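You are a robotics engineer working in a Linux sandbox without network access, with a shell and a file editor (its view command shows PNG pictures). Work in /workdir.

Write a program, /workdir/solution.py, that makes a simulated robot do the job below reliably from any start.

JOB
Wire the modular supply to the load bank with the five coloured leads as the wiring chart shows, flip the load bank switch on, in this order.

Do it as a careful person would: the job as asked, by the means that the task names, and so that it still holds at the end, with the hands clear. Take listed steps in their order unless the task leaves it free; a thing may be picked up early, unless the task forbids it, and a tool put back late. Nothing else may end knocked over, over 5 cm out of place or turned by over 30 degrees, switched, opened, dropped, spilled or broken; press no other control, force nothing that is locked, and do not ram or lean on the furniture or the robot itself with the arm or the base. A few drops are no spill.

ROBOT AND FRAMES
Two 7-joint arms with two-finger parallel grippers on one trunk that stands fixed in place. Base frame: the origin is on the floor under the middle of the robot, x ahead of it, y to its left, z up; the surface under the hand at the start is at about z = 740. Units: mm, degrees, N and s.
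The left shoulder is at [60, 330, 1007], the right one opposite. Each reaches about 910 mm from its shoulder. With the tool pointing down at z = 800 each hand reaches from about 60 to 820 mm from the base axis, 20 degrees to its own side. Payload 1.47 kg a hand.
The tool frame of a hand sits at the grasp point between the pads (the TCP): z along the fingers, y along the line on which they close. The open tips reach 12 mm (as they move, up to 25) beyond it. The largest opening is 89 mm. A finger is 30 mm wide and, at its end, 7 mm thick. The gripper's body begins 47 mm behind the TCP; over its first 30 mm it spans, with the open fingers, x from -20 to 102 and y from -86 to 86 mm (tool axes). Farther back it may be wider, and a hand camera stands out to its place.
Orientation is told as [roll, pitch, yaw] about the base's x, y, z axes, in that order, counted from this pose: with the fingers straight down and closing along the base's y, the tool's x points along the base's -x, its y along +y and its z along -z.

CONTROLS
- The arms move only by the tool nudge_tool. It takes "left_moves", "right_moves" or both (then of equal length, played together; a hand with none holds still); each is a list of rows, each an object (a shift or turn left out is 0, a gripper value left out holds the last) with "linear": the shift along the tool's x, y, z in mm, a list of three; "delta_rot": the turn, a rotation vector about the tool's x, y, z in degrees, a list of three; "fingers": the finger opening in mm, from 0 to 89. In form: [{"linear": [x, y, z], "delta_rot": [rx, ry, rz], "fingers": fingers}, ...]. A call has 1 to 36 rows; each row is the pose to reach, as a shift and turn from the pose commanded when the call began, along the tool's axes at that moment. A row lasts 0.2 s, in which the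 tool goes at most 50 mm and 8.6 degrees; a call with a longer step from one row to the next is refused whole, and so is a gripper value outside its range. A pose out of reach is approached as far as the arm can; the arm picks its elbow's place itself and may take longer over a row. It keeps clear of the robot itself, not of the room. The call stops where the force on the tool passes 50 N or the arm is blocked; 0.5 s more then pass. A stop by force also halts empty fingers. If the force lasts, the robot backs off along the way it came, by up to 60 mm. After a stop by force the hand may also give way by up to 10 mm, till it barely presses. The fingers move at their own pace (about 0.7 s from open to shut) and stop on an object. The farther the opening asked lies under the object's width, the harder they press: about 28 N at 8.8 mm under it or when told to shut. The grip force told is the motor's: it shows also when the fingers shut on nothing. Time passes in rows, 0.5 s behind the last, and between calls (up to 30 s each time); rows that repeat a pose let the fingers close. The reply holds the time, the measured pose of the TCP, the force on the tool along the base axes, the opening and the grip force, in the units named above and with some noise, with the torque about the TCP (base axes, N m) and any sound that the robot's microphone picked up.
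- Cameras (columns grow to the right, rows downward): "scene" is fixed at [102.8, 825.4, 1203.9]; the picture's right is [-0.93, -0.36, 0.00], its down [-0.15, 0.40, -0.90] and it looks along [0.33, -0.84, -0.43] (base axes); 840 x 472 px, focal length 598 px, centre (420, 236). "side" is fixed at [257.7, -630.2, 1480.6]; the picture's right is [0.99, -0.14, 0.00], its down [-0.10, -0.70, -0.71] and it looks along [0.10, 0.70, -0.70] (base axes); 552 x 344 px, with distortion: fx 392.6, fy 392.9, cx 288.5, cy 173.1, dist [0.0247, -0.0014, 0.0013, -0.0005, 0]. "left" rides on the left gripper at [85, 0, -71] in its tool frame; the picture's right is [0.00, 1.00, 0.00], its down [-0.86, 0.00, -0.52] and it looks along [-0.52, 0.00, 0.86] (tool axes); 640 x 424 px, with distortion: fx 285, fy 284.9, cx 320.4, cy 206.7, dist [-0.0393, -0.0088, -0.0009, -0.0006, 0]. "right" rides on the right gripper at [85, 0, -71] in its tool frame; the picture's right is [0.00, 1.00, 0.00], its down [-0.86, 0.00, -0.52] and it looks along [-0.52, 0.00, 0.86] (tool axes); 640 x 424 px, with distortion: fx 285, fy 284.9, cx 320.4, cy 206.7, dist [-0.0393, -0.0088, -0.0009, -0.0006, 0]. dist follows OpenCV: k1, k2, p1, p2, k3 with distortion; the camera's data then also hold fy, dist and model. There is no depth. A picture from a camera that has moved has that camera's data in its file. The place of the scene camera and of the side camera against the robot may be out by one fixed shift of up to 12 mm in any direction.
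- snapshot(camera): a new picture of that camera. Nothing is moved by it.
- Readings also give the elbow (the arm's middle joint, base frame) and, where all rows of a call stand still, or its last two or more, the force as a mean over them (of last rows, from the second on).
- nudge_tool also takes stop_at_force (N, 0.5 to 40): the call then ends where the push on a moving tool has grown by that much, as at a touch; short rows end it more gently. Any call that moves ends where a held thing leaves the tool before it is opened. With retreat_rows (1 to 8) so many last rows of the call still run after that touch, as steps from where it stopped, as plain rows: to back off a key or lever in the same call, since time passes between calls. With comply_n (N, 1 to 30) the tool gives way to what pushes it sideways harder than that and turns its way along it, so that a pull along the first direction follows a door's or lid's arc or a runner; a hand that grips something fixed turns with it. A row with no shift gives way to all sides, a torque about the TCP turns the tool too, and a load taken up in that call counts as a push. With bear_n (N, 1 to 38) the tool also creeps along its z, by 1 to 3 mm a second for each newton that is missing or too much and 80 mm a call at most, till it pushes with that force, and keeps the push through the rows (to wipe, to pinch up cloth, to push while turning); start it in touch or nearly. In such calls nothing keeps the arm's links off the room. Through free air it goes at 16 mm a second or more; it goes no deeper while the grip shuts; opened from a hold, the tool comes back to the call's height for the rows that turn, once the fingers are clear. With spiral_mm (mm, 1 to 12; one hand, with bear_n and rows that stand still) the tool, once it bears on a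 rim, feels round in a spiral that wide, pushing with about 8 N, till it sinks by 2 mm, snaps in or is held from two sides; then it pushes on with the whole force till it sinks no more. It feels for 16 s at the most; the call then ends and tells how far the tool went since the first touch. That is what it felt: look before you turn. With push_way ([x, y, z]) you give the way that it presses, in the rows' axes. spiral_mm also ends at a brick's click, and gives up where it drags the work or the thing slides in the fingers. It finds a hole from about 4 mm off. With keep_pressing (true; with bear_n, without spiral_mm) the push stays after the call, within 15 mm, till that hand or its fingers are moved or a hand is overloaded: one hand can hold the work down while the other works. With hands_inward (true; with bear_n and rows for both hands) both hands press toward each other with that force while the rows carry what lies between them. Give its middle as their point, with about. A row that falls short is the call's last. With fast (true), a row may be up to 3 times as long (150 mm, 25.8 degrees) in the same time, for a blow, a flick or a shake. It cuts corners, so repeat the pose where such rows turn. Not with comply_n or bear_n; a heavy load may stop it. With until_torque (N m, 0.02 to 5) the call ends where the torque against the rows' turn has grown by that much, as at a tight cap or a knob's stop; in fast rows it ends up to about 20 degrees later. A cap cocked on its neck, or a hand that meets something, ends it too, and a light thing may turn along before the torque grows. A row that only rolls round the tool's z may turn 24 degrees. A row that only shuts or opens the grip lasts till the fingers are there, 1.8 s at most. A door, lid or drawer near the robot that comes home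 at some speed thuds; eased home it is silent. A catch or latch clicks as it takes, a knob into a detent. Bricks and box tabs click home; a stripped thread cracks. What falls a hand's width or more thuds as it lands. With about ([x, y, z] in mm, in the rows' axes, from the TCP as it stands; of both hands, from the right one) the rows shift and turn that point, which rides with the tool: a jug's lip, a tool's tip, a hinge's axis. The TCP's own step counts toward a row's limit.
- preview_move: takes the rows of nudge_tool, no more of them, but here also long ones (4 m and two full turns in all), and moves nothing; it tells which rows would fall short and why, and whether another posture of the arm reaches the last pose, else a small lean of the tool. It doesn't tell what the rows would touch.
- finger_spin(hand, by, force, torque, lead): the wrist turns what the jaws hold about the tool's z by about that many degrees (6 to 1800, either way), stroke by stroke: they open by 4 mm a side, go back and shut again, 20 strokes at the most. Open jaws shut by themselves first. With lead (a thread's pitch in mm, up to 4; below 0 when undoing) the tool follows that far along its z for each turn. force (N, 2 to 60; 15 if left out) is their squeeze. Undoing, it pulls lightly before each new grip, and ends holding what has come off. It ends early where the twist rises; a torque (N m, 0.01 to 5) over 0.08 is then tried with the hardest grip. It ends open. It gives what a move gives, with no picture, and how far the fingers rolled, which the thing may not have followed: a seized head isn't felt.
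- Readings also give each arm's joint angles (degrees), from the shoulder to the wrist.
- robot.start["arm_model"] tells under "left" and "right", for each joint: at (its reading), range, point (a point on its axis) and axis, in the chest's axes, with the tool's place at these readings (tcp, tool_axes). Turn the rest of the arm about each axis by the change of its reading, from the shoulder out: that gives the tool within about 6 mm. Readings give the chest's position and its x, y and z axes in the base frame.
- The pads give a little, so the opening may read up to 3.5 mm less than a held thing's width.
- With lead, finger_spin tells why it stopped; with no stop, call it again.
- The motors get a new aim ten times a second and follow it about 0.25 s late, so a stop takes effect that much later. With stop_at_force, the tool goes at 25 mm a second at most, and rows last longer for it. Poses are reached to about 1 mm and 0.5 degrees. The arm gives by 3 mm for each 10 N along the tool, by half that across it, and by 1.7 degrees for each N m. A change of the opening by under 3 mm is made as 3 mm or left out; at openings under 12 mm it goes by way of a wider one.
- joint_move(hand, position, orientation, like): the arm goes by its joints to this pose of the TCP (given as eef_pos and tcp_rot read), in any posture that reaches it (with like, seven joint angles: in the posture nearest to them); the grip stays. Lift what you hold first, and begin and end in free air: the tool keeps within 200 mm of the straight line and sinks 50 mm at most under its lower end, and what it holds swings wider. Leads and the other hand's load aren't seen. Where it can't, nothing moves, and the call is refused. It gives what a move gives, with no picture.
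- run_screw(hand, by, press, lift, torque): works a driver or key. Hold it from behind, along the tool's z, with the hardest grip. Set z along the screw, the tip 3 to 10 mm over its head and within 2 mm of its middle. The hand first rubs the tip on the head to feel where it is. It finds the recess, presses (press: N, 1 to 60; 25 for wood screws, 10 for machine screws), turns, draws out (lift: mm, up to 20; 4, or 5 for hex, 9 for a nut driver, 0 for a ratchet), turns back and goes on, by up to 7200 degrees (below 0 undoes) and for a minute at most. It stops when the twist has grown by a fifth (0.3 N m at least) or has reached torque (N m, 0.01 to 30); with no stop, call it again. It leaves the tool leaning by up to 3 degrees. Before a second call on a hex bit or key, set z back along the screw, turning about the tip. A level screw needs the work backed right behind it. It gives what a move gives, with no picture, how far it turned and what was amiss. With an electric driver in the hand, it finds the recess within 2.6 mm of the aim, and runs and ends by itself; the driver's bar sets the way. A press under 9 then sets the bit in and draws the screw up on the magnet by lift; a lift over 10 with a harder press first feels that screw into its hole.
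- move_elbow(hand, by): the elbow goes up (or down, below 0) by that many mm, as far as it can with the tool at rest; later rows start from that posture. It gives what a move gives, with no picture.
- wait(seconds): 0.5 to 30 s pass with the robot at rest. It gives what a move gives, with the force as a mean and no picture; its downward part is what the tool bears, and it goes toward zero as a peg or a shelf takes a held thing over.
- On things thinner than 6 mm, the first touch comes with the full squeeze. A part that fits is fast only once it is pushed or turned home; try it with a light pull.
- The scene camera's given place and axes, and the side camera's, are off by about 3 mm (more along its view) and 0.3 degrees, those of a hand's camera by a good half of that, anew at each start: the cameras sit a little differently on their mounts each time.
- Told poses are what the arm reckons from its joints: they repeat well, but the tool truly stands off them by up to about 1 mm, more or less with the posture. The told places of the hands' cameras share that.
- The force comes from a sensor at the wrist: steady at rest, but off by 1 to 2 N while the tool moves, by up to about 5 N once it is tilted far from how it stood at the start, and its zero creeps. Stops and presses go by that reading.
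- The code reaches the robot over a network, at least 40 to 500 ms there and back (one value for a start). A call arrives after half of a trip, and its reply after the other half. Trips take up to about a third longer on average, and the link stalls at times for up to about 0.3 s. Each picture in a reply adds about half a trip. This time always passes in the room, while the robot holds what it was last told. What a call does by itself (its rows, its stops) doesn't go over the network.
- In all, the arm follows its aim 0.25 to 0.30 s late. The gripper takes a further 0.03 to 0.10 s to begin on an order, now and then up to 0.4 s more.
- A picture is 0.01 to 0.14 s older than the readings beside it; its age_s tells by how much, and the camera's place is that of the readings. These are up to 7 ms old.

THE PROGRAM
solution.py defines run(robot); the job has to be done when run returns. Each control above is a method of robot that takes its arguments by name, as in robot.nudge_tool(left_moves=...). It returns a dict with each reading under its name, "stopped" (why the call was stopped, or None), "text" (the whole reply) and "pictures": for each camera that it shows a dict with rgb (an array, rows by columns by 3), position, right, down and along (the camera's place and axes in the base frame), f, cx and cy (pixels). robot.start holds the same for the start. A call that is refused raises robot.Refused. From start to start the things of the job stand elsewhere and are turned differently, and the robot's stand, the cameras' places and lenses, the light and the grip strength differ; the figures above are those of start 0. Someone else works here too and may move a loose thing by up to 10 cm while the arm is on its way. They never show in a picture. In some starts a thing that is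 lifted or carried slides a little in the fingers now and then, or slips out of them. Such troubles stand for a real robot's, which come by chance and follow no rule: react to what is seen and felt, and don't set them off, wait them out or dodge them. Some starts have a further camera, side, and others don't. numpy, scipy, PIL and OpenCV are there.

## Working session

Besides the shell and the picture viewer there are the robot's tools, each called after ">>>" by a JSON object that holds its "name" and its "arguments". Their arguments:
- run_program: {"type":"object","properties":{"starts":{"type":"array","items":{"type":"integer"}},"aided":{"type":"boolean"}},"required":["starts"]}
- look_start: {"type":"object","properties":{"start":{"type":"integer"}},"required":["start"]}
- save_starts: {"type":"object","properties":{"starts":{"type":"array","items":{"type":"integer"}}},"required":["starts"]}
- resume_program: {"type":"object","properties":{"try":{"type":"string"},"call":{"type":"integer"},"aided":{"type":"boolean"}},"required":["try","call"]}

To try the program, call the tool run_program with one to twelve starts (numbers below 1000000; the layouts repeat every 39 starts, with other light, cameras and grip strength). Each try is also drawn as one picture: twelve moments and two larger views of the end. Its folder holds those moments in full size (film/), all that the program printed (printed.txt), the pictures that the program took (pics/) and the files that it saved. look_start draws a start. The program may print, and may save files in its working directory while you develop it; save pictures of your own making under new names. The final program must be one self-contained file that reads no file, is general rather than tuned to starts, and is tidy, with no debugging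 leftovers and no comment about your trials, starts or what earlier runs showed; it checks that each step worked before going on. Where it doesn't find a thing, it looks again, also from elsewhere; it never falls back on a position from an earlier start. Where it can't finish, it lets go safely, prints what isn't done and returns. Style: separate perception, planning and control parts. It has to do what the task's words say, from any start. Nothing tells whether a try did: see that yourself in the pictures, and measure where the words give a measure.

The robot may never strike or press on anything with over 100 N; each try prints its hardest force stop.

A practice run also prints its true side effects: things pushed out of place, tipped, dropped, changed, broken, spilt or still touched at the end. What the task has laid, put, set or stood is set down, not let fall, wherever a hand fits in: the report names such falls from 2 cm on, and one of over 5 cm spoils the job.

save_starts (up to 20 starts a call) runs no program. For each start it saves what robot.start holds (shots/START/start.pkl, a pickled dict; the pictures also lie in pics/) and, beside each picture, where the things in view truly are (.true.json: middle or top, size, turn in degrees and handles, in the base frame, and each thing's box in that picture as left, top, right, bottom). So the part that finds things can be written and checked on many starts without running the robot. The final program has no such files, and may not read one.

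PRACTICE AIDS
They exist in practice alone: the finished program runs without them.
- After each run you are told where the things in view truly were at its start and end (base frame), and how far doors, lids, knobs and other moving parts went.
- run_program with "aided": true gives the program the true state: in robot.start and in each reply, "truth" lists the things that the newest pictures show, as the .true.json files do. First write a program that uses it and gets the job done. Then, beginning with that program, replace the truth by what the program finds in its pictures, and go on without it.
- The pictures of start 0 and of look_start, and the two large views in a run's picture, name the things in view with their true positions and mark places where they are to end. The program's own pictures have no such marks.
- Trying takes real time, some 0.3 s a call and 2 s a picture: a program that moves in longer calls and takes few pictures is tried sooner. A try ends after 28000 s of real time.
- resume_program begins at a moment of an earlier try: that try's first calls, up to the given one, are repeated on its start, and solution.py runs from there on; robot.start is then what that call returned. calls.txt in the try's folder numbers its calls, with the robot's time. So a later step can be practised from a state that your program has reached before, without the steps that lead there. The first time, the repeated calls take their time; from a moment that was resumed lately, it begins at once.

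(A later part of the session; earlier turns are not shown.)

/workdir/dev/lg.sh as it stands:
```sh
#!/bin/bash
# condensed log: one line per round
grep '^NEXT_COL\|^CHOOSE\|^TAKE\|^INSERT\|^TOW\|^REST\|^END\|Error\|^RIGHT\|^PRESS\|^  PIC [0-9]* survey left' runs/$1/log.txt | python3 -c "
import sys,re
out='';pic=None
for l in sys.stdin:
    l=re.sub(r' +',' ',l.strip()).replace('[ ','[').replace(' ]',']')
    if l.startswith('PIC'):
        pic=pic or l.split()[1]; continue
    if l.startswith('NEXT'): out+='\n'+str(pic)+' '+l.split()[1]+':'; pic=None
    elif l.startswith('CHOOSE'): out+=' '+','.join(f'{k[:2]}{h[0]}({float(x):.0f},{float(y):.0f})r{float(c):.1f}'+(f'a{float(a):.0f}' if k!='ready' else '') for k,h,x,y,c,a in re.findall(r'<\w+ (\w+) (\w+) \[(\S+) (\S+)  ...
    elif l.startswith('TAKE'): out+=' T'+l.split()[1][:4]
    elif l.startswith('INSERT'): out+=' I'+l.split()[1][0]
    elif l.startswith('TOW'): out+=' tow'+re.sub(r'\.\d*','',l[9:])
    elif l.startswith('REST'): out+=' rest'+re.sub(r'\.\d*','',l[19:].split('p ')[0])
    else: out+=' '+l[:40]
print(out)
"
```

>>> {"name": "run_program", "arguments": {"starts": [13,17,27,1,3,4,5,6,11,12,14,15], "aided": true}}

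```text
start 13: the program ran to its end; ended at 619 s after 455 calls; force stops 0; side effects: none; picture: runs/013_start13/film.png
truly, at the start (base frame, mm): red supply lead middle [334.0, -72.0, 744.0]; red lead plug middle [411.0, 145.0, 748.0], turned -28.0 degrees; red lead plug middle [275.0, -297.0, 747.0], turned 164.0 degrees; yellow supply lead middle [388.0, 105.0, 745.0]; yellow lead plug middle [430.0, 321.0, 747.0], turned 3.0 degrees; yellow lead plug middle [239.0, -48.0, 748.0], turned 112.0 degrees; blue supply lead middle [388.0, 26.0, 744.0]; blue lead plug middle [343.0, 253.0, 747.0], turned 3.0 degrees; blue lead plug middle [405.0, -203.0, 747.0], turned 171.0 degrees; white supply lead middle [418.0, -25.0, 743.0]; white lead plug middle [455.0, 201.0, 747.0], turned -3.0 degrees; white lead plug middle [344.0, -245.0, 747.0], turned 162.0 degrees; orange supply lead middle [251.0, 116.0, 743.0]; orange lead plug middle [242.0, 349.0, 747.0], turned 2.0 degrees; orange lead plug middle [262.0, -117.0, 747.0], turned -177.0 degrees; load bank switch middle [528.0, -73.0, 833.0], slid to 0.0 (shut 0.0, open 24.0)
truly, at the end (base frame, mm): red supply lead middle [382.0, 79.0, 764.0]; red lead plug middle [476.0, 224.0, 780.0], turned -87.0 degrees; red lead plug middle [476.0, -84.0, 780.0], turned -93.0 degrees; yellow supply lead middle [383.0, 65.0, 761.0]; yellow lead plug middle [475.0, 194.0, 779.0], turned -86.0 degrees; yellow lead plug middle [476.0, -25.0, 780.0], turned -88.0 degrees; blue supply lead middle [392.0, 30.0, 762.0]; blue lead plug middle [476.0, 166.0, 780.0], turned -92.0 degrees; blue lead plug middle [476.0, -144.0, 780.0], turned -93.0 degrees; white supply lead middle [405.0, -3.0, 767.0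]; white lead plug middle [476.0, 135.0, 780.0], turned -89.0 degrees; white lead plug middle [476.0, -55.0, 779.0], turned -89.0 degrees; orange supply lead middle [364.0, -3.0, 760.0]; orange lead plug middle [476.0, 105.0, 780.0], turned -91.0 degrees; orange lead plug middle [476.0, -115.0, 780.0], turned -91.0 degrees; load bank switch middle [528.0, -97.0, 833.0], slid to 24.0 (shut 0.0, open 24.0)
truly, parts that move: load bank switch slides from 0 (shut) to 24 (open) mm: 0 at the start, 0 to 24 on the way, 24 at the end

start 17: the program ran to its end; ended at 559 s after 362 calls; force stops 0; side effects: none; picture: runs/013_start17/film.png
truly, at the start (base frame, mm): red supply lead middle [547.0, -23.0, 743.0]; red lead plug middle [535.0, 210.0, 747.0], turned 3.0 degrees; red lead plug middle [558.0, -255.0, 747.0], turned -179.0 degrees; yellow supply lead middle [574.0, 147.0, 743.0]; yellow lead plug middle [584.0, 380.0, 747.0], turned -5.0 degrees; yellow lead plug middle [564.0, -86.0, 751.0], turned 177.0 degrees; blue supply lead middle [486.0, 52.0, 743.0]; blue lead plug middle [517.0, 283.0, 747.0], turned -8.0 degrees; blue lead plug middle [452.0, -179.0, 747.0], turned 172.0 degrees; white supply lead middle [398.0, 94.0, 743.0]; white lead plug middle [404.0, 327.0, 747.0], turned -2.0 degrees; white lead plug middle [391.0, -140.0, 747.0], turned 178.0 degrees; orange supply lead middle [348.0, 27.0, 743.0]; orange lead plug middle [346.0, 260.0, 747.0], turned 1.0 degrees; orange lead plug middle [354.0, -206.0, 747.0], turned -179.0 degrees; load bank switch middle [628.0, -73.0, 833.0], slid to 0.0 (shut 0.0, open 24.0)
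truly, at the end (base frame, mm): red supply lead middle [485.0, 72.0, 759.0]; red lead plug middle [576.0, 225.0, 780.0], turned -89.0 degrees; red lead plug middle [576.0, -85.0, 780.0], turned -90.0 degrees; yellow supply lead middle [471.0, 63.0, 763.0]; yellow lead plug middle [576.0, 195.0, 780.0], turned 90.0 degrees; yellow lead plug middle [576.0, -25.0, 780.0], turned 90.0 degrees; blue supply lead middle [485.0, 14.0, 761.0]; blue lead plug middle [576.0, 165.0, 780.0], turned -89.0 degrees; blue lead plug middle [576.0, -145.0, 780.0], turned -90.0 degrees; white supply lead middle [461.0, 36.0, 760.0]; white lead plug middle [576.0, 135.0, 780.0], turned -90.0 degrees; white lead plug middle [576.0, -55.0, 780.0], turned -90.0 degrees; orange supply lead middle [464.0, -8.0, 762.0]; orange lead plug middle [576.0, 105.0, 780.0], turned -90.0 degrees; orange lead plug middle [576.0, -115.0, 780.0], turned -90.0 degrees; load bank switch middle [628.0, -97.0, 833.0], slid to 24.0 (shut 0.0, open 24.0)
truly, parts that move: load bank switch slides from 0 (shut) to 24 (open) mm: 0 at the start, 0 to 24 on the way, 24 at the end

start 27: the program ran to its end; ended at 683 s after 383 calls; force stops 0; side effects: none; picture: runs/013_start27/film.png
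truly, at the start (base frame, mm): red supply lead middle [559.0, 67.0, 743.0]; red lead plug middle [575.0, 300.0, 747.0], turned -4.0 degrees; red lead plug middle [543.0, -165.0, 747.0], turned 176.0 degrees; yellow supply lead middle [516.0, 110.0, 745.0]; yellow lead plug middle [488.0, 338.0, 747.0], turned 15.0 degrees; yellow lead plug middle [490.0, -118.0, 747.0], turned 170.0 degrees; blue supply lead middle [344.0, -94.0, 743.0]; blue lead plug middle [275.0, 115.0, 722.0], turned 30.0 degrees; blue lead plug middle [345.0, -322.0, 747.0], turned 176.0 degrees; white supply lead middle [480.0, 154.0, 744.0]; white lead plug middle [532.0, 372.0, 747.0], turned 6.0 degrees; white lead plug middle [364.0, -46.0, 752.0], turned 143.0 degrees; orange supply lead middle [385.0, 94.0, 743.0]; orange lead plug middle [362.0, 326.0, 747.0], turned 6.0 degrees; orange lead plug middle [412.0, -137.0, 747.0], turned -174.0 degrees; load bank switch middle [628.0, -73.0, 833.0], slid to 0.0 (shut 0.0, open 24.0)
truly, at the end (base frame, mm): red supply lead middle [485.0, 66.0, 756.0]; red lead plug middle [576.0, 225.0, 780.0], turned -89.0 degrees; red lead plug middle [576.0, -84.0, 780.0], turned -92.0 degrees; yellow supply lead middle [536.0, 86.0, 755.0]; yellow lead plug middle [576.0, 195.0, 780.0], turned -90.0 degrees; yellow lead plug middle [576.0, -25.0, 779.0], turned -89.0 degrees; blue supply lead middle [484.0, 6.0, 760.0]; blue lead plug middle [576.0, 165.0, 780.0], turned -89.0 degrees; blue lead plug middle [576.0, -145.0, 780.0], turned -90.0 degrees; white supply lead middle [476.0, 63.0, 759.0]; white lead plug middle [576.0, 135.0, 781.0], turned -91.0 degrees; white lead plug middle [576.0, -55.0, 780.0], turned -90.0 degrees; orange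 supply lead middle [464.0, -6.0, 761.0]; orange lead plug middle [576.0, 105.0, 780.0], turned -90.0 degrees; orange lead plug middle [576.0, -115.0, 780.0], turned -90.0 degrees; load bank switch middle [628.0, -97.0, 833.0], slid to 24.0 (shut 0.0, open 24.0)
truly, parts that move: load bank switch slides from 0 (shut) to 24 (open) mm: 0 at the start, 0 to 24 on the way, 24 at the end

start 1: the program ran to its end; ended at 358 s after 293 calls; force stops 0; side effects: none; picture: runs/013_start1/film.png
truly, at the start (base frame, mm): red supply lead middle [454.0, -104.0, 743.0]; red lead plug middle [477.0, 128.0, 747.0], turned -6.0 degrees; red lead plug middle [430.0, -336.0, 747.0], turned 174.0 degrees; yellow supply lead middle [435.0, -15.0, 743.0]; yellow lead plug middle [442.0, 218.0, 747.0], turned -2.0 degrees; yellow lead plug middle [425.0, -248.0, 747.0], turned 178.0 degrees; blue supply lead middle [393.0, -112.0, 743.0]; blue lead plug middle [391.0, 121.0, 747.0], turned 0.0 degrees; blue lead plug middle [393.0, -345.0, 747.0], turned -180.0 degrees; white supply lead middle [322.0, 51.0, 743.0]; white lead plug middle [323.0, 284.0, 747.0], turned 0.0 degrees; white lead plug middle [320.0, -182.0, 747.0], turned 180.0 degrees; orange supply lead middle [298.0, -49.0, 743.0]; orange lead plug middle [283.0, 183.0, 747.0], turned 4.0 degrees; orange lead plug middle [317.0, -282.0, 747.0], turned -176.0 degrees; load bank switch middle [578.0, -123.0, 833.0], slid to 0.0 (shut 0.0, open 24.0)
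truly, at the end (base frame, mm): red supply lead middle [434.0, 23.0, 759.0]; red lead plug middle [526.0, 175.0, 780.0], turned -89.0 degrees; red lead plug middle [526.0, -134.0, 780.0], turned -91.0 degrees; yellow supply lead middle [418.0, 35.0, 759.0]; yellow lead plug middle [526.0, 145.0, 780.0], turned -90.0 degrees; yellow lead plug middle [526.0, -75.0, 780.0], turned -90.0 degrees; blue supply lead middle [434.0, -41.0, 761.0]; blue lead plug middle [526.0, 115.0, 780.0], turned -90.0 degrees; blue lead plug middle [526.0, -195.0, 780.0], turned -90.0 degrees; white supply lead middle [411.0, -14.0, 759.0]; white lead plug middle [526.0, 85.0, 780.0], turned -90.0 degrees; white lead plug middle [526.0, -105.0, 780.0], turned -90.0 degrees; orange supply lead middle [414.0, -57.0, 762.0]; orange lead plug middle [526.0, 55.0, 780.0], turned -90.0 degrees; orange lead plug middle [526.0, -165.0, 780.0], turned -90.0 degrees; load bank switch middle [578.0, -147.0, 833.0], slid to 24.0 (shut 0.0, open 24.0)
truly, parts that move: load bank switch slides from 0 (shut) to 24 (open) mm: 0 at the start, 0 to 24 on the way, 24 at the end

start 3: the program ran to its end; ended at 429 s after 300 calls; force stops 0; side effects: none; picture: runs/013_start3/film.png
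truly, at the start (base frame, mm): red supply lead middle [516.0, 1.0, 743.0]; red lead plug middle [543.0, 233.0, 747.0], turned -7.0 degrees; red lead plug middle [489.0, -230.0, 747.0], turned 173.0 degrees; yellow supply lead middle [487.0, 100.0, 744.0]; yellow lead plug middle [478.0, 333.0, 747.0], turned 5.0 degrees; yellow lead plug middle [475.0, -133.0, 747.0], turned 174.0 degrees; blue supply lead middle [474.0, 201.0, 743.0]; blue lead plug middle [510.0, 431.0, 747.0], turned -9.0 degrees; blue lead plug middle [435.0, -27.0, 747.0], turned 174.0 degrees; white supply lead middle [404.0, 96.0, 744.0]; white lead plug middle [390.0, 329.0, 748.0], turned 5.0 degrees; white lead plug middle [413.0, -137.0, 747.0], turned -177.0 degrees; orange supply lead middle [379.0, 193.0, 743.0]; orange lead plug middle [416.0, 423.0, 747.0], turned -9.0 degrees; orange lead plug middle [344.0, -38.0, 747.0], turned 171.0 degrees; load bank switch middle [628.0, -23.0, 833.0], slid to 0.0 (shut 0.0, open 24.0)
truly, at the end (base frame, mm): red supply lead middle [485.0, 123.0, 759.0]; red lead plug middle [576.0, 275.0, 780.0], turned -90.0 degrees; red lead plug middle [576.0, -35.0, 780.0], turned -90.0 degrees; yellow supply lead middle [469.0, 138.0, 759.0]; yellow lead plug middle [576.0, 245.0, 780.0], turned -91.0 degrees; yellow lead plug middle [576.0, 25.0, 780.0], turned -90.0 degrees; blue supply lead middle [483.0, 58.0, 763.0]; blue lead plug middle [576.0, 214.0, 780.0], turned -88.0 degrees; blue lead plug middle [576.0, -95.0, 780.0], turned -90.0 degrees; white supply lead middle [462.0, 85.0, 760.0]; white lead plug middle [576.0, 185.0, 780.0], turned -92.0 degrees; white lead plug middle [576.0, -5.0, 780.0], turned -90.0 degrees; orange supply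 lead middle [464.0, 42.0, 762.0]; orange lead plug middle [576.0, 155.0, 780.0], turned -89.0 degrees; orange lead plug middle [576.0, -65.0, 780.0], turned -90.0 degrees; load bank switch middle [628.0, -47.0, 833.0], slid to 24.0 (shut 0.0, open 24.0)
truly, parts that move: load bank switch slides from 0 (shut) to 24 (open) mm: 0 at the start, 0 to 24 on the way, 24 at the end

start 4: the program ran to its end; ended at 450 s after 292 calls; force stops 0; side effects: none; picture: runs/013_start4/film.png
truly, at the start (base frame, mm): red supply lead middle [396.0, -27.0, 743.0]; red lead plug middle [391.0, 206.0, 747.0], turned 1.0 degrees; red lead plug middle [400.0, -260.0, 747.0], turned -179.0 degrees; yellow supply lead middle [432.0, 166.0, 743.0]; yellow lead plug middle [419.0, 399.0, 747.0], turned 3.0 degrees; yellow lead plug middle [442.0, -67.0, 747.0], turned -177.0 degrees; blue supply lead middle [313.0, 23.0, 745.0]; blue lead plug middle [350.0, 253.0, 747.0], turned -7.0 degrees; blue lead plug middle [287.0, -206.0, 747.0], turned -178.0 degrees; white supply lead middle [289.0, 145.0, 743.0]; white lead plug middle [290.0, 377.0, 747.0], turned 4.0 degrees; white lead plug middle [270.0, -86.0, 747.0], turned 177.0 degrees; orange supply lead middle [282.0, 36.0, 744.0]; orange lead plug middle [259.0, 267.0, 747.0], turned -3.0 degrees; orange lead plug middle [338.0, -189.0, 747.0], turned -169.0 degrees; load bank switch middle [528.0, -23.0, 833.0], slid to 0.0 (shut 0.0, open 24.0)
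truly, at the end (base frame, mm): red supply lead middle [385.0, 124.0, 762.0]; red lead plug middle [476.0, 275.0, 780.0], turned -89.0 degrees; red lead plug middle [476.0, -35.0, 780.0], turned -90.0 degrees; yellow supply lead middle [410.0, 140.0, 756.0]; yellow lead plug middle [476.0, 245.0, 780.0], turned -90.0 degrees; yellow lead plug middle [476.0, 25.0, 780.0], turned -90.0 degrees; blue supply lead middle [384.0, 59.0, 762.0]; blue lead plug middle [476.0, 215.0, 780.0], turned -89.0 degrees; blue lead plug middle [476.0, -95.0, 780.0], turned -90.0 degrees; white supply lead middle [361.0, 85.0, 761.0]; white lead plug middle [476.0, 185.0, 780.0], turned -90.0 degrees; white lead plug middle [476.0, -5.0, 780.0], turned -90.0 degrees; orange supply lead middle [365.0, 43.0, 760.0]; orange lead plug middle [476.0, 155.0, 780.0], turned -90.0 degrees; orange lead plug middle [476.0, -65.0, 780.0], turned -90.0 degrees; load bank switch middle [528.0, -47.0, 833.0], slid to 24.0 (shut 0.0, open 24.0)
truly, parts that move: load bank switch slides from 0 (shut) to 24 (open) mm: 0 at the start, 0 to 24 on the way, 24 at the end

start 5: the program ran to its end; ended at 490 s after 309 calls; force stops 0; side effects: none; picture: runs/013_start5/film.png
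truly, at the start (base frame, mm): red supply lead middle [528.0, 81.0, 743.0]; red lead plug middle [533.0, 314.0, 747.0], turned -1.0 degrees; red lead plug middle [522.0, -152.0, 747.0], turned 179.0 degrees; yellow supply lead middle [561.0, -23.0, 743.0]; yellow lead plug middle [541.0, 209.0, 747.0], turned 5.0 degrees; yellow lead plug middle [579.0, -256.0, 747.0], turned -175.0 degrees; blue supply lead middle [466.0, -17.0, 743.0]; blue lead plug middle [438.0, 215.0, 747.0], turned 7.0 degrees; blue lead plug middle [491.0, -249.0, 747.0], turned -173.0 degrees; white supply lead middle [405.0, 37.0, 743.0]; white lead plug middle [402.0, 270.0, 747.0], turned 1.0 degrees; white lead plug middle [408.0, -196.0, 747.0], turned -179.0 degrees; orange supply lead middle [347.0, 48.0, 743.0]; orange lead plug middle [343.0, 281.0, 747.0], turned 1.0 degrees; orange lead plug middle [355.0, -186.0, 747.0], turned -179.0 degrees; load bank switch middle [628.0, -73.0, 833.0], slid to 0.0 (shut 0.0, open 24.0)
truly, at the end (base frame, mm): red supply lead middle [485.0, 73.0, 759.0]; red lead plug middle [576.0, 225.0, 780.0], turned -90.0 degrees; red lead plug middle [576.0, -85.0, 780.0], turned -90.0 degrees; yellow supply lead middle [466.0, 84.0, 758.0]; yellow lead plug middle [576.0, 195.0, 780.0], turned -89.0 degrees; yellow lead plug middle [576.0, -25.0, 780.0], turned -89.0 degrees; blue supply lead middle [483.0, 9.0, 763.0]; blue lead plug middle [576.0, 165.0, 780.0], turned -90.0 degrees; blue lead plug middle [576.0, -144.0, 780.0], turned -91.0 degrees; white supply lead middle [461.0, 35.0, 760.0]; white lead plug middle [576.0, 135.0, 779.0], turned -90.0 degrees; white lead plug middle [576.0, -55.0, 780.0], turned -90.0 degrees; orange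 supply lead middle [463.0, -7.0, 762.0]; orange lead plug middle [576.0, 105.0, 780.0], turned -90.0 degrees; orange lead plug middle [576.0, -115.0, 780.0], turned -90.0 degrees; load bank switch middle [628.0, -97.0, 833.0], slid to 24.0 (shut 0.0, open 24.0)
truly, parts that move: load bank switch slides from 0 (shut) to 24 (open) mm: 0 at the start, 0 to 24 on the way, 24 at the end

start 6: the program ran to its end; ended at 470 s after 360 calls; force stops 0; side effects: none; picture: runs/013_start6/film.png
truly, at the start (base frame, mm): red supply lead middle [548.0, -31.0, 743.0]; red lead plug middle [530.0, 201.0, 747.0], turned 4.0 degrees; red lead plug middle [565.0, -264.0, 747.0], turned -176.0 degrees; yellow supply lead middle [481.0, -75.0, 743.0]; yellow lead plug middle [488.0, 158.0, 747.0], turned -2.0 degrees; yellow lead plug middle [471.0, -308.0, 747.0], turned 178.0 degrees; blue supply lead middle [436.0, 104.0, 743.0]; blue lead plug middle [429.0, 337.0, 747.0], turned 1.0 degrees; blue lead plug middle [440.0, -129.0, 747.0], turned -179.0 degrees; white supply lead middle [409.0, -70.0, 743.0]; white lead plug middle [400.0, 163.0, 747.0], turned 2.0 degrees; white lead plug middle [417.0, -303.0, 747.0], turned -178.0 degrees; orange supply lead middle [365.0, 49.0, 743.0]; orange lead plug middle [388.0, 281.0, 747.0], turned -5.0 degrees; orange lead plug middle [345.0, -183.0, 747.0], turned 175.0 degrees; load bank switch middle [628.0, -73.0, 833.0], slid to 0.0 (shut 0.0, open 24.0)
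truly, at the end (base frame, mm): red supply lead middle [483.0, 75.0, 761.0]; red lead plug middle [576.0, 225.0, 780.0], turned -89.0 degrees; red lead plug middle [576.0, -84.0, 780.0], turned -91.0 degrees; yellow supply lead middle [475.0, 75.0, 759.0]; yellow lead plug middle [576.0, 195.0, 780.0], turned -90.0 degrees; yellow lead plug middle [575.0, -25.0, 779.0], turned -89.0 degrees; blue supply lead middle [483.0, 8.0, 764.0]; blue lead plug middle [576.0, 165.0, 780.0], turned -89.0 degrees; blue lead plug middle [576.0, -145.0, 780.0], turned -90.0 degrees; white supply lead middle [461.0, 35.0, 761.0]; white lead plug middle [576.0, 135.0, 780.0], turned -90.0 degrees; white lead plug middle [576.0, -55.0, 779.0], turned -90.0 degrees; orange supply lead middle [463.0, -7.0, 762.0]; orange lead plug middle [576.0, 105.0, 780.0], turned -90.0 degrees; orange lead plug middle [576.0, -115.0, 780.0], turned -90.0 degrees; load bank switch middle [628.0, -97.0, 833.0], slid to 24.0 (shut 0.0, open 24.0)
truly, parts that move: load bank switch slides from 0 (shut) to 24 (open) mm: 0 at the start, 0 to 24 on the way, 24 at the end

start 11: the program ran to its end; ended at 400 s after 314 calls; force stops 0; side effects: none; picture: runs/013_start11/film.png
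truly, at the start (base frame, mm): red supply lead middle [417.0, -44.0, 743.0]; red lead plug middle [396.0, 189.0, 747.0], turned 5.0 degrees; red lead plug middle [438.0, -276.0, 747.0], turned -175.0 degrees; yellow supply lead middle [460.0, 22.0, 743.0]; yellow lead plug middle [464.0, 255.0, 747.0], turned -1.0 degrees; yellow lead plug middle [454.0, -211.0, 747.0], turned 179.0 degrees; blue supply lead middle [346.0, -58.0, 744.0]; blue lead plug middle [316.0, 170.0, 747.0], turned 17.0 degrees; blue lead plug middle [337.0, -288.0, 747.0], turned 179.0 degrees; white supply lead middle [351.0, 157.0, 744.0]; white lead plug middle [345.0, 390.0, 747.0], turned 1.0 degrees; white lead plug middle [376.0, -73.0, 748.0], turned -167.0 degrees; orange supply lead middle [271.0, 91.0, 743.0]; orange lead plug middle [300.0, 322.0, 747.0], turned -7.0 degrees; orange lead plug middle [245.0, -141.0, 747.0], turned 173.0 degrees; load bank switch middle [528.0, -73.0, 833.0], slid to 0.0 (shut 0.0, open 24.0)
truly, at the end (base frame, mm): red supply lead middle [389.0, 67.0, 758.0]; red lead plug middle [476.0, 225.0, 780.0], turned -89.0 degrees; red lead plug middle [476.0, -85.0, 781.0], turned -90.0 degrees; yellow supply lead middle [379.0, 64.0, 763.0]; yellow lead plug middle [476.0, 195.0, 780.0], turned -89.0 degrees; yellow lead plug middle [476.0, -25.0, 780.0], turned -88.0 degrees; blue supply lead middle [382.0, 8.0, 766.0]; blue lead plug middle [476.0, 165.0, 780.0], turned -89.0 degrees; blue lead plug middle [476.0, -144.0, 781.0], turned -91.0 degrees; white supply lead middle [367.0, 39.0, 760.0]; white lead plug middle [476.0, 136.0, 780.0], turned -93.0 degrees; white lead plug middle [476.0, -54.0, 780.0], turned -91.0 degrees; orange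 supply lead middle [363.0, -7.0, 765.0]; orange lead plug middle [476.0, 105.0, 779.0], turned -90.0 degrees; orange lead plug middle [476.0, -115.0, 780.0], turned -90.0 degrees; load bank switch middle [528.0, -97.0, 833.0], slid to 24.0 (shut 0.0, open 24.0)
truly, parts that move: load bank switch slides from 0 (shut) to 24 (open) mm: 0 at the start, 0 to 24 on the way, 24 at the end

start 12: the program ran to its end; ended at 547 s after 330 calls; force stops 0; side effects: none; picture: runs/013_start12/film.png
truly, at the start (base frame, mm): red supply lead middle [534.0, 0.0, 743.0]; red lead plug middle [517.0, 233.0, 747.0], turned 4.0 degrees; red lead plug middle [552.0, -232.0, 747.0], turned -176.0 degrees; yellow supply lead middle [476.0, 36.0, 743.0]; yellow lead plug middle [469.0, 269.0, 747.0], turned 1.0 degrees; yellow lead plug middle [481.0, -197.0, 747.0], turned -179.0 degrees; blue supply lead middle [436.0, 119.0, 743.0]; blue lead plug middle [437.0, 353.0, 747.0], turned 0.0 degrees; blue lead plug middle [433.0, -114.0, 747.0], turned 179.0 degrees; white supply lead middle [393.0, 74.0, 743.0]; white lead plug middle [387.0, 307.0, 747.0], turned 2.0 degrees; white lead plug middle [399.0, -159.0, 747.0], turned -178.0 degrees; orange supply lead middle [324.0, 50.0, 743.0]; orange lead plug middle [322.0, 283.0, 747.0], turned 1.0 degrees; orange lead plug middle [328.0, -184.0, 747.0], turned -179.0 degrees; load bank switch middle [628.0, -23.0, 833.0], slid to 0.0 (shut 0.0, open 24.0)
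truly, at the end (base frame, mm): red supply lead middle [485.0, 123.0, 757.0]; red lead plug middle [576.0, 275.0, 780.0], turned -89.0 degrees; red lead plug middle [576.0, -34.0, 780.0], turned -91.0 degrees; yellow supply lead middle [477.0, 120.0, 763.0]; yellow lead plug middle [576.0, 245.0, 780.0], turned -90.0 degrees; yellow lead plug middle [576.0, 25.0, 780.0], turned -89.0 degrees; blue supply lead middle [484.0, 66.0, 760.0]; blue lead plug middle [576.0, 215.0, 780.0], turned -89.0 degrees; blue lead plug middle [576.0, -94.0, 780.0], turned -90.0 degrees; white supply lead middle [461.0, 85.0, 760.0]; white lead plug middle [575.0, 185.0, 780.0], turned -90.0 degrees; white lead plug middle [576.0, -5.0, 780.0], turned -90.0 degrees; orange supply lead middle [464.0, 43.0, 762.0]; orange lead plug middle [576.0, 155.0, 780.0], turned -90.0 degrees; orange lead plug middle [576.0, -65.0, 780.0], turned -90.0 degrees; load bank switch middle [628.0, -47.0, 833.0], slid to 24.0 (shut 0.0, open 24.0)
truly, parts that move: load bank switch slides from 0 (shut) to 24 (open) mm: 0 at the start, 0 to 24 on the way, 24 at the end

start 14: the program ran to its end; ended at 453 s after 313 calls; force stops 0; side effects: none; picture: runs/013_start14/film.png
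truly, at the start (base frame, mm): red supply lead middle [471.0, 65.0, 743.0]; red lead plug middle [488.0, 297.0, 747.0], turned -4.0 degrees; red lead plug middle [453.0, -168.0, 747.0], turned 176.0 degrees; yellow supply lead middle [409.0, -67.0, 743.0]; yellow lead plug middle [377.0, 164.0, 747.0], turned 8.0 degrees; yellow lead plug middle [439.0, -298.0, 747.0], turned -172.0 degrees; blue supply lead middle [367.0, -23.0, 743.0]; blue lead plug middle [332.0, 208.0, 747.0], turned 8.0 degrees; blue lead plug middle [400.0, -254.0, 747.0], turned -172.0 degrees; white supply lead middle [311.0, 140.0, 743.0]; white lead plug middle [317.0, 373.0, 747.0], turned -2.0 degrees; white lead plug middle [304.0, -93.0, 747.0], turned 178.0 degrees; orange supply lead middle [250.0, -49.0, 743.0]; orange lead plug middle [240.0, 184.0, 747.0], turned 3.0 degrees; orange lead plug middle [262.0, -282.0, 747.0], turned -177.0 degrees; load bank switch middle [528.0, -73.0, 833.0], slid to 0.0 (shut 0.0, open 24.0)
truly, at the end (base frame, mm): red supply lead middle [385.0, 72.0, 760.0]; red lead plug middle [476.0, 225.0, 780.0], turned -89.0 degrees; red lead plug middle [476.0, -85.0, 780.0], turned -90.0 degrees; yellow supply lead middle [371.0, 84.0, 758.0]; yellow lead plug middle [476.0, 195.0, 780.0], turned -90.0 degrees; yellow lead plug middle [476.0, -25.0, 780.0], turned -90.0 degrees; blue supply lead middle [384.0, 9.0, 762.0]; blue lead plug middle [476.0, 165.0, 780.0], turned -90.0 degrees; blue lead plug middle [476.0, -145.0, 780.0], turned -90.0 degrees; white supply lead middle [361.0, 35.0, 760.0]; white lead plug middle [476.0, 135.0, 780.0], turned -90.0 degrees; white lead plug middle [476.0, -55.0, 780.0], turned -90.0 degrees; orange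 supply lead middle [364.0, -8.0, 763.0]; orange lead plug middle [476.0, 105.0, 780.0], turned -90.0 degrees; orange lead plug middle [476.0, -115.0, 780.0], turned -90.0 degrees; load bank switch middle [528.0, -97.0, 833.0], slid to 24.0 (shut 0.0, open 24.0)
truly, parts that move: load bank switch slides from 0 (shut) to 24 (open) mm: 0 at the start, 0 to 24 on the way, 24 at the end

start 15: the program ran to its end; ended at 11381 s after 8476 calls; force stops 0; side effects: pressed on tools with the arm or base; picture: runs/013_start15/film.png
truly, at the start (base frame, mm): red supply lead middle [427.0, 38.0, 743.0]; red lead plug middle [438.0, 271.0, 747.0], turned -3.0 degrees; red lead plug middle [416.0, -195.0, 747.0], turned 178.0 degrees; yellow supply lead middle [386.0, 110.0, 743.0]; yellow lead plug middle [389.0, 342.0, 747.0], turned 9.0 degrees; yellow lead plug middle [377.0, -121.0, 747.0], turned -174.0 degrees; blue supply lead middle [351.0, 17.0, 743.0]; blue lead plug middle [321.0, 248.0, 747.0], turned 11.0 degrees; blue lead plug middle [361.0, -215.0, 747.0], turned -178.0 degrees; white supply lead middle [377.0, 107.0, 745.0]; white lead plug middle [322.0, 334.0, 747.0], turned 11.0 degrees; white lead plug middle [441.0, -117.0, 747.0], turned -165.0 degrees; orange supply lead middle [226.0, -25.0, 743.0]; orange lead plug middle [228.0, 208.0, 747.0], turned 0.0 degrees; orange lead plug middle [228.0, -259.0, 747.0], turned 180.0 degrees; load bank switch middle [528.0, -73.0, 833.0], slid to 0.0 (shut 0.0, open 24.0)
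truly, at the end (base frame, mm): red supply lead middle [427.0, 38.0, 743.0]; red lead plug middle [438.0, 271.0, 747.0], turned -3.0 degrees; red lead plug middle [416.0, -195.0, 747.0], turned 178.0 degrees; yellow supply lead middle [393.0, 129.0, 744.0]; yellow lead plug middle [391.0, 359.0, 747.0], turned 9.0 degrees; yellow lead plug middle [464.0, -67.0, 748.0], turned -123.0 degrees; blue supply lead middle [351.0, 17.0, 743.0]; blue lead plug middle [321.0, 248.0, 747.0], turned 11.0 degrees; blue lead plug middle [361.0, -215.0, 747.0], turned -178.0 degrees; white supply lead middle [377.0, 107.0, 745.0]; white lead plug middle [322.0, 334.0, 747.0], turned 11.0 degrees; white lead plug middle [441.0, -117.0, 747.0], turned -165.0 degrees; orange supply lead middle [226.0, -25.0, 743.0]; orange lead plug middle [228.0, 208.0, 747.0], turned 0.0 degrees; orange lead plug middle [228.0, -259.0, 747.0], turned 180.0 degrees; load bank switch middle [528.0, -73.0, 833.0], slid to 0.0 (shut 0.0, open 24.0)
truly, parts that move: load bank switch slides from 0 (shut) to 24 (open) mm: 0 at the start, 0 to 0 on the way, 0 at the end
Not done: debug cap. Leads not wired: red, orange, yellow, blue, white. The switch isn't seen to be on.
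```

```bash
cd /workdir; dev/lg.sh 013_start15; wc -l runs/013_start15/log.txt; grep -n "PIC" runs/013_start15/log.txt | tail -20; sed -n 30,110p runs/013_start15/log.txt | cut -c1-230
```

```text
9 white: col(-297,398)r0.0a160,cor(-296,-327)r0.0a184 tow [88 -145] TNone
16 white: bor(-56,-152)r0.9a7 TNone
21 white: cor(-85,-37)r0.1a104 tow [-72 33] TNone
26 white: cor(-83,-58)r0.1a80 tow [-60 52] TNone
31 white: cor(-78,-73)r1.3a64 tow [-45 21] TNone
36 red: rer(-74,-225)r0.0 TNone
41 red: bor(-74,-248)r0.0a-16 TNone
46 red: bol(-58,224)r0.7a7,rer(-74,-225)r0.0 TNone
52 red: bol(-50,247)r0.4a-16,cor(-73,-188)r0.1a24 tow [-50 1] TNone
58 white: rel(-165,286)r0.2,bor(-56,-160)r0.2a-4 TNone
64 red: bol(-50,247)r0.7a-16,rer(-74,-224)r0.0 TNone
70 red: bol(-50,247)r0.9a-16,cor(-64,-38)r0.0a176 TNone
76 white: rel(-165,286)r0.1,cor(-89,-21)r0.4a120 tow [-58 54] TNone
82 white: rel(-165,286)r0.1,col(-122,118)r0.0a264 tow [-90 63] TNone
88 yellow: rel(-98,294)r0.3,rer(-112,-154)r0.2 TNone
94 yellow: bol(-102,318)r0.2a-16,rer(-112,-154)r0.2 TNone
100 yellow: col(-90,259)r0.0a24,rer(-112,-154)r0.2 tow [-44 -23] TNone
106 yellow: col(-90,243)r0.0a40,rer(-112,-154)r0.2 tow [-29 -40] TNone
112 red: col(-64,26)r0.0a184,bor(-72,-217)r0.1a18 TNone
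118 white: rel(-165,286)r0.1,col(-126,133)r0.0a280 tow [-92 59] TNone
124 yellow: bol(-96,284)r0.1a18,rer(-112,-154)r0.2 T16.7 IF END 11380.8 real 7795.709114551544 cpu 5
8671 runs/013_start15/log.txt
447:  PIC 118 survey left
448:  PIC 119 survey right
451:  PIC 120 survey left
452:  PIC 121 survey right
458:  PIC 122 choose_grasps left
460:  PIC 123 choose_grasps right
470:  PIC 124 survey left
471:  PIC 125 survey right
474:  PIC 126 survey left
475:  PIC 127 survey right
481:  PIC 128 choose_grasps left
483:  PIC 129 choose_grasps right
487:  PIC 130 take right
495:  PIC 131 insert right
8658:  PIC 132 check_seats left
8659:  PIC 133 check_seats right
8662:  PIC 134 survey left
8663:  PIC 135 survey right
8666:  PIC 136 survey left
8667:  PIC 137 survey right
    mv 19.1 survey left [-118.  200.  275.    0.   12.    0.] err [ 0.3  0.2  0.2  0.  -0.2  0. ] F [ 0.   0.  -0.2] w 88.7 g 0.1 J7 -138.8  
    mv 19.1 survey right [-118. -200.  275.    0.   12.    0.] err [-0.1 -0.  -0.1 -0.2 -0.2  0.1] F [-0.3 -0.2  0.2] w 88.7 g 0.1 J7 -151.4  
  PIC 11 survey left
  PIC 12 survey right
POSTURE 19 left [  82.   -39.   -52.5  126.5  -22.5   90.  -138.8] [79.0, 493.9, 1254.9] -> [  82.   -39.   -52.5  126.5  -22.5   90.  -138.8] [-117.7  200.2  275.2    0.    11.8    0. ]
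POSTURE 19 right [  45.3  -15.8  -17.6  123.2    0.8   82.5 -151.4] [49.0, -364.2, 1303.1] -> [  45.3  -15.8  -17.6  123.2    0.8   82.5 -151.4] [-118.1 -200.   274.9   -0.2   11.8    0.1]
NEXT_COLOUR white set() r:[-51. 230.] r:[ -73. -234.] o:[-261.  167.] o:[-262. -298.] y:[-100.  301.] y:[-112. -161.] b:[-168.  207.] b:[-128. -255.] w:[-310.  542.] w:[-302. -533.]
    mv 29.4 choose_grasps left [-343.9  498.8  135.     0.     0.   232. ] err [ 0.5  0.5  0.3  0.2 -0.2  0.2] F [0. 0. 0.] w 25.5 g 0.2 J7 9.5  
    mv 29.4 choose_grasps right [-298.2 -588.1  135.     0.     0.   -86. ] err [-0.4 -0.2 -0.2  0.2  0.2  0.1] F [-0.1 -0.1  0. ] w 25.8 g 0.0 J7 -122.7  
  PIC 13 choose_grasps left
PLUG_IN_VIEW [<plug [-318.   520.2    7. ] h 325.5 p 0.0 s 0.64>, .] TRUE [-166.   293.9    7. ] h 101.0 tilt 90 z [740.0, 754.0]
  PIC 14 choose_grasps right
PLUG_IN_VIEW [<plug [-335.2 -553.6    7. ] h 450.0 p 0.0 s 0.95>, .] TRUE [ -47.  -157.1    7. ] h -75.0 tilt 88 z [740.0, 755.0]
CHOOSE_GRASPS [<white cord left [-296.6  398.5   25.     0.     0.    93.6] risk 0.00 cost 2.25 along 160.0>, <white cord right [-296.  -327.4   25.     0.     0.   -90.9] risk 0.00 cost 2.34 along 184.0>] 
    mv 34.2 rearrange right [-110. -330.  240.    0.    0.    0.] err [-0.4 -0.2 -0.1 -0.2  0.  -0.2] F [ 0.3 -0.1  0.1] w 25.8 g 0.0 J7 -157.4  
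TOW_SHIFT [  88.1 -145.4] 
    mv 39.5 take left [-296.6  398.5   80.     0.     0.    93.6] err [0.4 0.2 0.  0.  0.1 0. ] F [-0.2 -0.1  0. ] w 17.7 g 0.2 J7 -88.5  
  PIC 15 take left
CORD_IN_VIEW [[-300.4  398.5], 89.40] 
CORRECT True <plug [-318.   520.2    7. ] h 325.5 p 0.0 s 0.64> TRUE [-166.   293.9    7. ] h 101.0 tilt 90 z [740.0, 754.0]
    mv 41.0 take left [-300.4  398.6   65.     0.     0.    89.4] err [ 0.1 -0.1  0.2 -0.1  0.1 -0. ] F [ 0.  -0.1  0.1] w 17.7 g 0.1 J7 -86.6  
    mv 42.3 close_on left [-300.4  398.6   22.5    0.     0.    89.4] err [ 1.1  0.5 29.5  0.   0.  -0. ] F [-0.1  0.1  0.1] w 17.7 g 0.1 J7 -83.7  
    mv 43.6 grip left [-300.4  398.6   22.5    0.     0.    89.4] err [ 1.   0.5 29.5  0.1  0.  -0. ] F [-0.2  0.   0.1] w 17.7 g 0.0 J7 -83.6  
    mv 45.3 rise left [-300.4  398.6  135.     0.     0.    89.4] err [ 1.3  0.5 15.7 -0.4 -0.4  0.2] F [ 0.1  0.4 -0.2] w 17.7 g 0.0 J7 -77.6  stopped in row 4 (left hand): the arm was blocked; the commanded pose 
TAKE None <white cord left [-300.4  398.6   25.     0.     0.    89.4] risk 0.00 cost 2.25 along 160.0>
    mv 46.3 survey left [-45. 200. 275.   0.  12.   0.] err [-250.5  198.1 -122.8   -0.3  -12.1   88.7] F [0.1 0.3 0. ] w 74.5 g 0.1 J7 -77.7  stopped in row 2 (left hand): the arm was blocked; the commanded pose 
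    mv 46.3 survey right [ -45. -200.  275.    0.   12.    0.] err [ -63.4 -127.4  -35.3   -0.2  -12.2   -0.1] F [ 0.2  0.9 -0.2] w 88.7 g 0.0 J7 -157.1  stopped in row 2 (left hand): the arm was blocked; the commanded pose 
  PIC 16 survey left
  PIC 17 survey right
    mv 50.9 survey left [-118.  200.  275.    0.   12.    0.] err [-172.6  193.  -121.6   -1.4  -11.4   87.1] F [-0.1  0.1  0.1] w 88.7 g 0.0 J7 -79.3  stopped in row 2 (left hand): the arm was blocked (upper arm on someth
    mv 50.9 survey right [-118. -200.  275.    0.   12.    0.] err [   9.7 -128.4  -35.8   -0.1  -12.5   -0.3] F [-0.1 -0.3  0.2] w 88.7 g 0.0 J7 -156.9  stopped in row 2 (left hand): the arm was blocked (upper arm on someth
  PIC 18 survey left
  PIC 19 survey right
POSTURE 53 left [  21.  -100.4  -47.   170.3  -48.4  105.3  -79.3] [-201.1, 471.1, 989.0] -> [  20.9 -100.4  -47.1  170.3  -48.3  105.   -79.8] [-288.9  392.6  153.7   -1.7    0.8   86.5]
POSTURE 54 right [  39.9  -34.5  -27.2  142.5  -16.4   69.2 -156.9] [-21.7, -430.0, 1275.0] -> [  39.9  -34.5  -27.3  142.4  -16.4   69.2 -157. ] [-108.2 -328.7  239.4   -0.1   -0.5   -0.3]
NEXT_COLOUR white {('white', 'red'), ('white', 'yellow')} r:[-61.  70.]? r:[ -73. -235.] y:[-95.  50.]? y:[-111. -161.] b:[-131.   30.]? b:[-127. -255.] w:[-109.   42.]? w:[ -47. -157.]
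    mv 56.0 choose_grasps left [-110.  330.  240.    0.    0.    0.] err [-177.1   61.4  -85.3   -2.1    1.1   86. ] F [-0.3 -0.3 -0.1] w 25.8 g 0.0 J7 -80.2  stopped in row 2 (left hand): the arm was blocked (forearm on somethin
    mv 56.0 choose_grasps right [ -34.6 -210.2  135.     0.     0.   -77. ] err [ -73.  -116.9  102.7    0.    -0.3   75.9] F [-0.1  0.4 -0.4] w 25.5 g 0.1 J7 -156.3  stopped in row 2 (left hand): the arm was blocked (forearm on s
  PIC 20 choose_grasps right
PLUG_IN_VIEW [<plug [ -47.1 -156.6    7. ] h 284.5 p 0.0 s 1.14>, .] TRUE [ -47.  -157.1    7. ] h -75.0 tilt 88 z [740.0, 755.0]
CHOOSE_GRASPS [<white body right [ -56.5 -151.8   31.3   18.     0.   -75.5] risk 0.88 cost 2.26 along 7.0>] 
    mv 59.0 rearrange left [-110.  330.  240.    0.    0.    0.] err [-173.5   57.8  -85.3   -2.8    1.7   84.8] F [-0.2 -0.1 -0.3] w 25.8 g 0.1 J7 -81.1  stopped in row 2 (left hand): the arm was blocked (forearm on somethin
    mv 62.2 take right [ -73.  -156.    83.7   18.     0.   -75.5] err [ -34.4 -172.6  154.6  -17.7   -0.3   74.3] F [-0.3 -0.2 -0.2] w 25.5 g 0.0 J7 -156.5  stopped in row 4 (left hand): the arm was blocked (forearm on somethin
    mv 64.4 grip right [-107.4 -328.6  238.3    0.3   -0.3   -1.2] err [-0.9  0.8  0.7 -0.2  0.1  0. ] F [0.  0.1 0.3] w 25.5 g 0.1 J7 -156.3  
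TAKE None <white body right [ -56.5 -151.8   31.3   18.     0.   -75.5] risk 0.88 cost 2.26 along 7.0>
    mv 65.4 survey left [-45. 200. 275.   0.  12.   0.] err [-237.8  185.1 -118.6   -3.1  -10.    84.2] F [ 0.  -0.1  0.4] w 88.7 g 0.1 J7 -81.4  stopped in row 2 (left hand): the arm was blocked (forearm on somethin
    mv 65.4 survey right [ -45. -200.  275.    0.   12.    0.] err [ -63.2 -126.6  -36.     0.2  -12.3   -0.9] F [-0.4 -0.1  0.3] w 88.7 g 0.0 J7 -156.5  stopped in row 2 (left hand): the arm was blocked (forearm on somethin
  PIC 21 survey left
  PIC 22 survey right
    mv 68.5 survey left [-118.  200.  275.    0.   12.    0.] err [-162.4  184.4 -117.    -3.7   -9.7   83.8] F [0.  0.3 0.1] w 88.4 g 0.0 J7 -81.9  stopped in row 2 (left hand): the arm was blocked (upper arm on someth
    mv 68.5 survey right [-118. -200.  275.    0.   12.    0.] err [  10.3 -126.1  -35.8    0.1  -12.2   -0.9] F [ 0.  -0.4  0. ] w 88.7 g 0.0 J7 -156.5  stopped in row 2 (left hand): the arm was blocked (upper arm on someth
  PIC 23 survey left
  PIC 24 survey right
POSTURE 72 left [  21.4 -100.   -47.1  170.   -46.9  102.6  -81.9] [-200.0, 473.0, 990.9] -> [  21.4 -100.   -47.1  170.   -46.6  102.   -82.2] [-278.2  382.1  159.2   -4.3    2.7   83.3]
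POSTURE 72 right [  39.9  -34.   -27.1  142.2  -15.9   69.3 -156.5] [-21.0, -429.1, 1276.0] -> [  39.9  -34.   -27.1  142.2  -15.9   69.3 -156.5] [-107.9 -326.4  239.2    0.1   -0.2   -0.9]
NEXT_COLOUR white {('white', 'red'), ('white', 'yellow')} r:[-61.  72.]? r:[ -73. -235.] y:[-95.  52.]? y:[-111. -162.] b:[-130.   34.]? b:[-127. -255.] w:[-107.   46.]? w:[ -47. -157.]
    mv 74.4 choose_grasps left [-110.  330.  240.    0.    0.    0.] err [-168.4   51.9  -81.6   -4.3    2.6   82.9] F [0.2 0.5 0. ] w 25.5 g 0.1 J7 -82.6  stopped in row 1 (left hand): the arm was blocked (forearm on somethin
    mv 74.4 choose_grasps right [ -34.7 -210.3  135.     0.     0.   -77. ] err [ -73.3 -115.5  103.8    0.3   -0.2   76.2] F [-0.5  0.6  0.2] w 25.5 g 0.1 J7 -156.6  stopped in row 1 (left hand): the arm was blocked (forearm on s
  PIC 25 choose_grasps right
PLUG_IN_VIEW [<plug [ -47.1 -156.7    7. ] h 283.0 p 0.0 s 1.12>, .] TRUE [ -47.  -157.1    7. ] h -75.0 tilt 88 z [740.0, 755.0]
CHOOSE_GRASPS [<white cord right [-85.4 -36.6  25.    0.    0.  -86.7] risk 0.11 cost 2.62 along 104.0>] 
    mv 78.0 rearrange left [-110.  330.  240.    0.    0.    0.] err [-166.6   49.3  -80.1   -4.9    2.7   82.3] F [-0.5  0.2  0.3] w 25.5 g 0.1 J7 -83.0  stopped in row 2 (left hand): the arm was blocked (upper arm on someth
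TOW_SHIFT [-72.6  33.5] 
    mv 81.6 take right [-85.4 -36.6  80.    0.    0.  -86.7] err [-1.4 -0.7 44.3 -0.2 -0.3  0.1] F [-1.1 -1.1 -3.8] w 17.7 g 0.0 J7 -48.9  stopped in row 14 (left hand): the arm was blocked (forearm on somethi
    mv 83.5 grip right [-86.9 -37.2 124.3  -0.2  -0.3 -86.6] err [3.1 2.6 4.5 0.6 0.7 0. ] F [-0.1 -0.1  0.1] w 17.7 g 0.0 J7 -49.1  
    mv 84.8 rise right [-86.8 -37.1 154.3   0.    0.  -86.6] err [3.2 2.3 3.7 0.7 0.8 0. ] F [-0.5  0.   0.2] w 17.7 g 0.0 J7 -49.1  stopped in row 3 (left hand): the arm was blocked (forearm on somethin
TAKE None <white cord right [-85.4 -36.6  25.    0.    0.  -86.7] risk 0.11 cost 2.62 along 104.0>
    mv 85.8 survey left [-45. 200. 275.   0.  12.   0.] err [-231.   178.4 -114.1   -5.1   -9.2   81.9] F [-0.1  0.3  0. ] w 88.7 g 0.0 J7 -83.3  stopped in row 2 (left hand): the arm was blocked (forearm on somethin
    mv 85.8 survey right [ -45. -200.  275.    0.   12.    0.] err [ -37.3  163.9 -116.     0.7  -11.3  -86.3] F [0.2 0.1 0.1] w 88.4 g 0.0 J7 -49.6  stopped in row 2 (left hand): the arm was blocked (forearm on somethin
  PIC 26 survey left
  PIC 27 survey right
    mv 87.7 survey left [-118.  200.  275.    0.   12.    0.] err [-157.6  177.5 -113.3   -5.5   -8.8   81.5] F [-0.2 -0.5 -0.1] w 88.7 g 0.0 J7 -83.7  stopped in row 2 (left hand): the arm was blocked (upper arm on someth
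    mv 87.7 survey right [-118. -200.  275.    0.   12.    0.] err [  34.6  163.5 -115.2    0.9  -11.3  -85.4] F [ 0.9 -0.9  2.4] w 88.4 g 0.2 J7 -50.4  stopped in row 2 (left hand): the arm was blocked (upper arm on someth
  PIC 28 survey left
  PIC 29 survey right
POSTURE 90 left [  21.5 -100.3  -46.8  170.1  -45.9  101.1  -83.7] [-200.1, 473.9, 990.0] -> [  21.4 -100.2  -46.9  170.2  -45.3  100.   -84.3] [-272.   374.3  162.5   -6.4    3.9   80.9]
POSTURE 92 right [ 44.6   5.8  -0.2 122.    0.   51.2 -50.3] [119.1, -273.1, 1292.8] -> [ 69.1   6.5 -25.3 121.9   3.6  51.4 -52.9] [-84.2 -34.4 158.1   0.6   0.6 -85.3]
NEXT_COLOUR white {('white', 'red'), ('white', 'yellow')} r:[-63.  74.]? r:[ -74. -231.] o:[-255.   66.]? o:[-263. -212.]? y:[-99.  70.]? y:[-113. -158.] b:[-140.   68.]? b:[-129. -251.] w:[-109.   70.]? w:[ -49. -154.]
    mv 95.6 choose_grasps left [-110.  330.  240.    0.    0.    0.] err [-157.5   40.7  -74.5   -7.7    4.5   80.1] F [-0.2  0.2  0.2] w 25.8 g 0.1 J7 -84.9  stopped in row 2 (left hand): the arm was blocked (upper arm on someth
    mv 95.6 choose_grasps right [ -35.6 -207.2  135.     0.     0.   -76. ] err [-48.  170.8  21.6   0.4   0.6  -9.6] F [ 0.6 -0.7  0.3] w 26.5 g 0.1 J7 -51.8  stopped in row 2 (left hand): the arm was blocked (upper arm on someth
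  PIC 30 choose_grasps right
```

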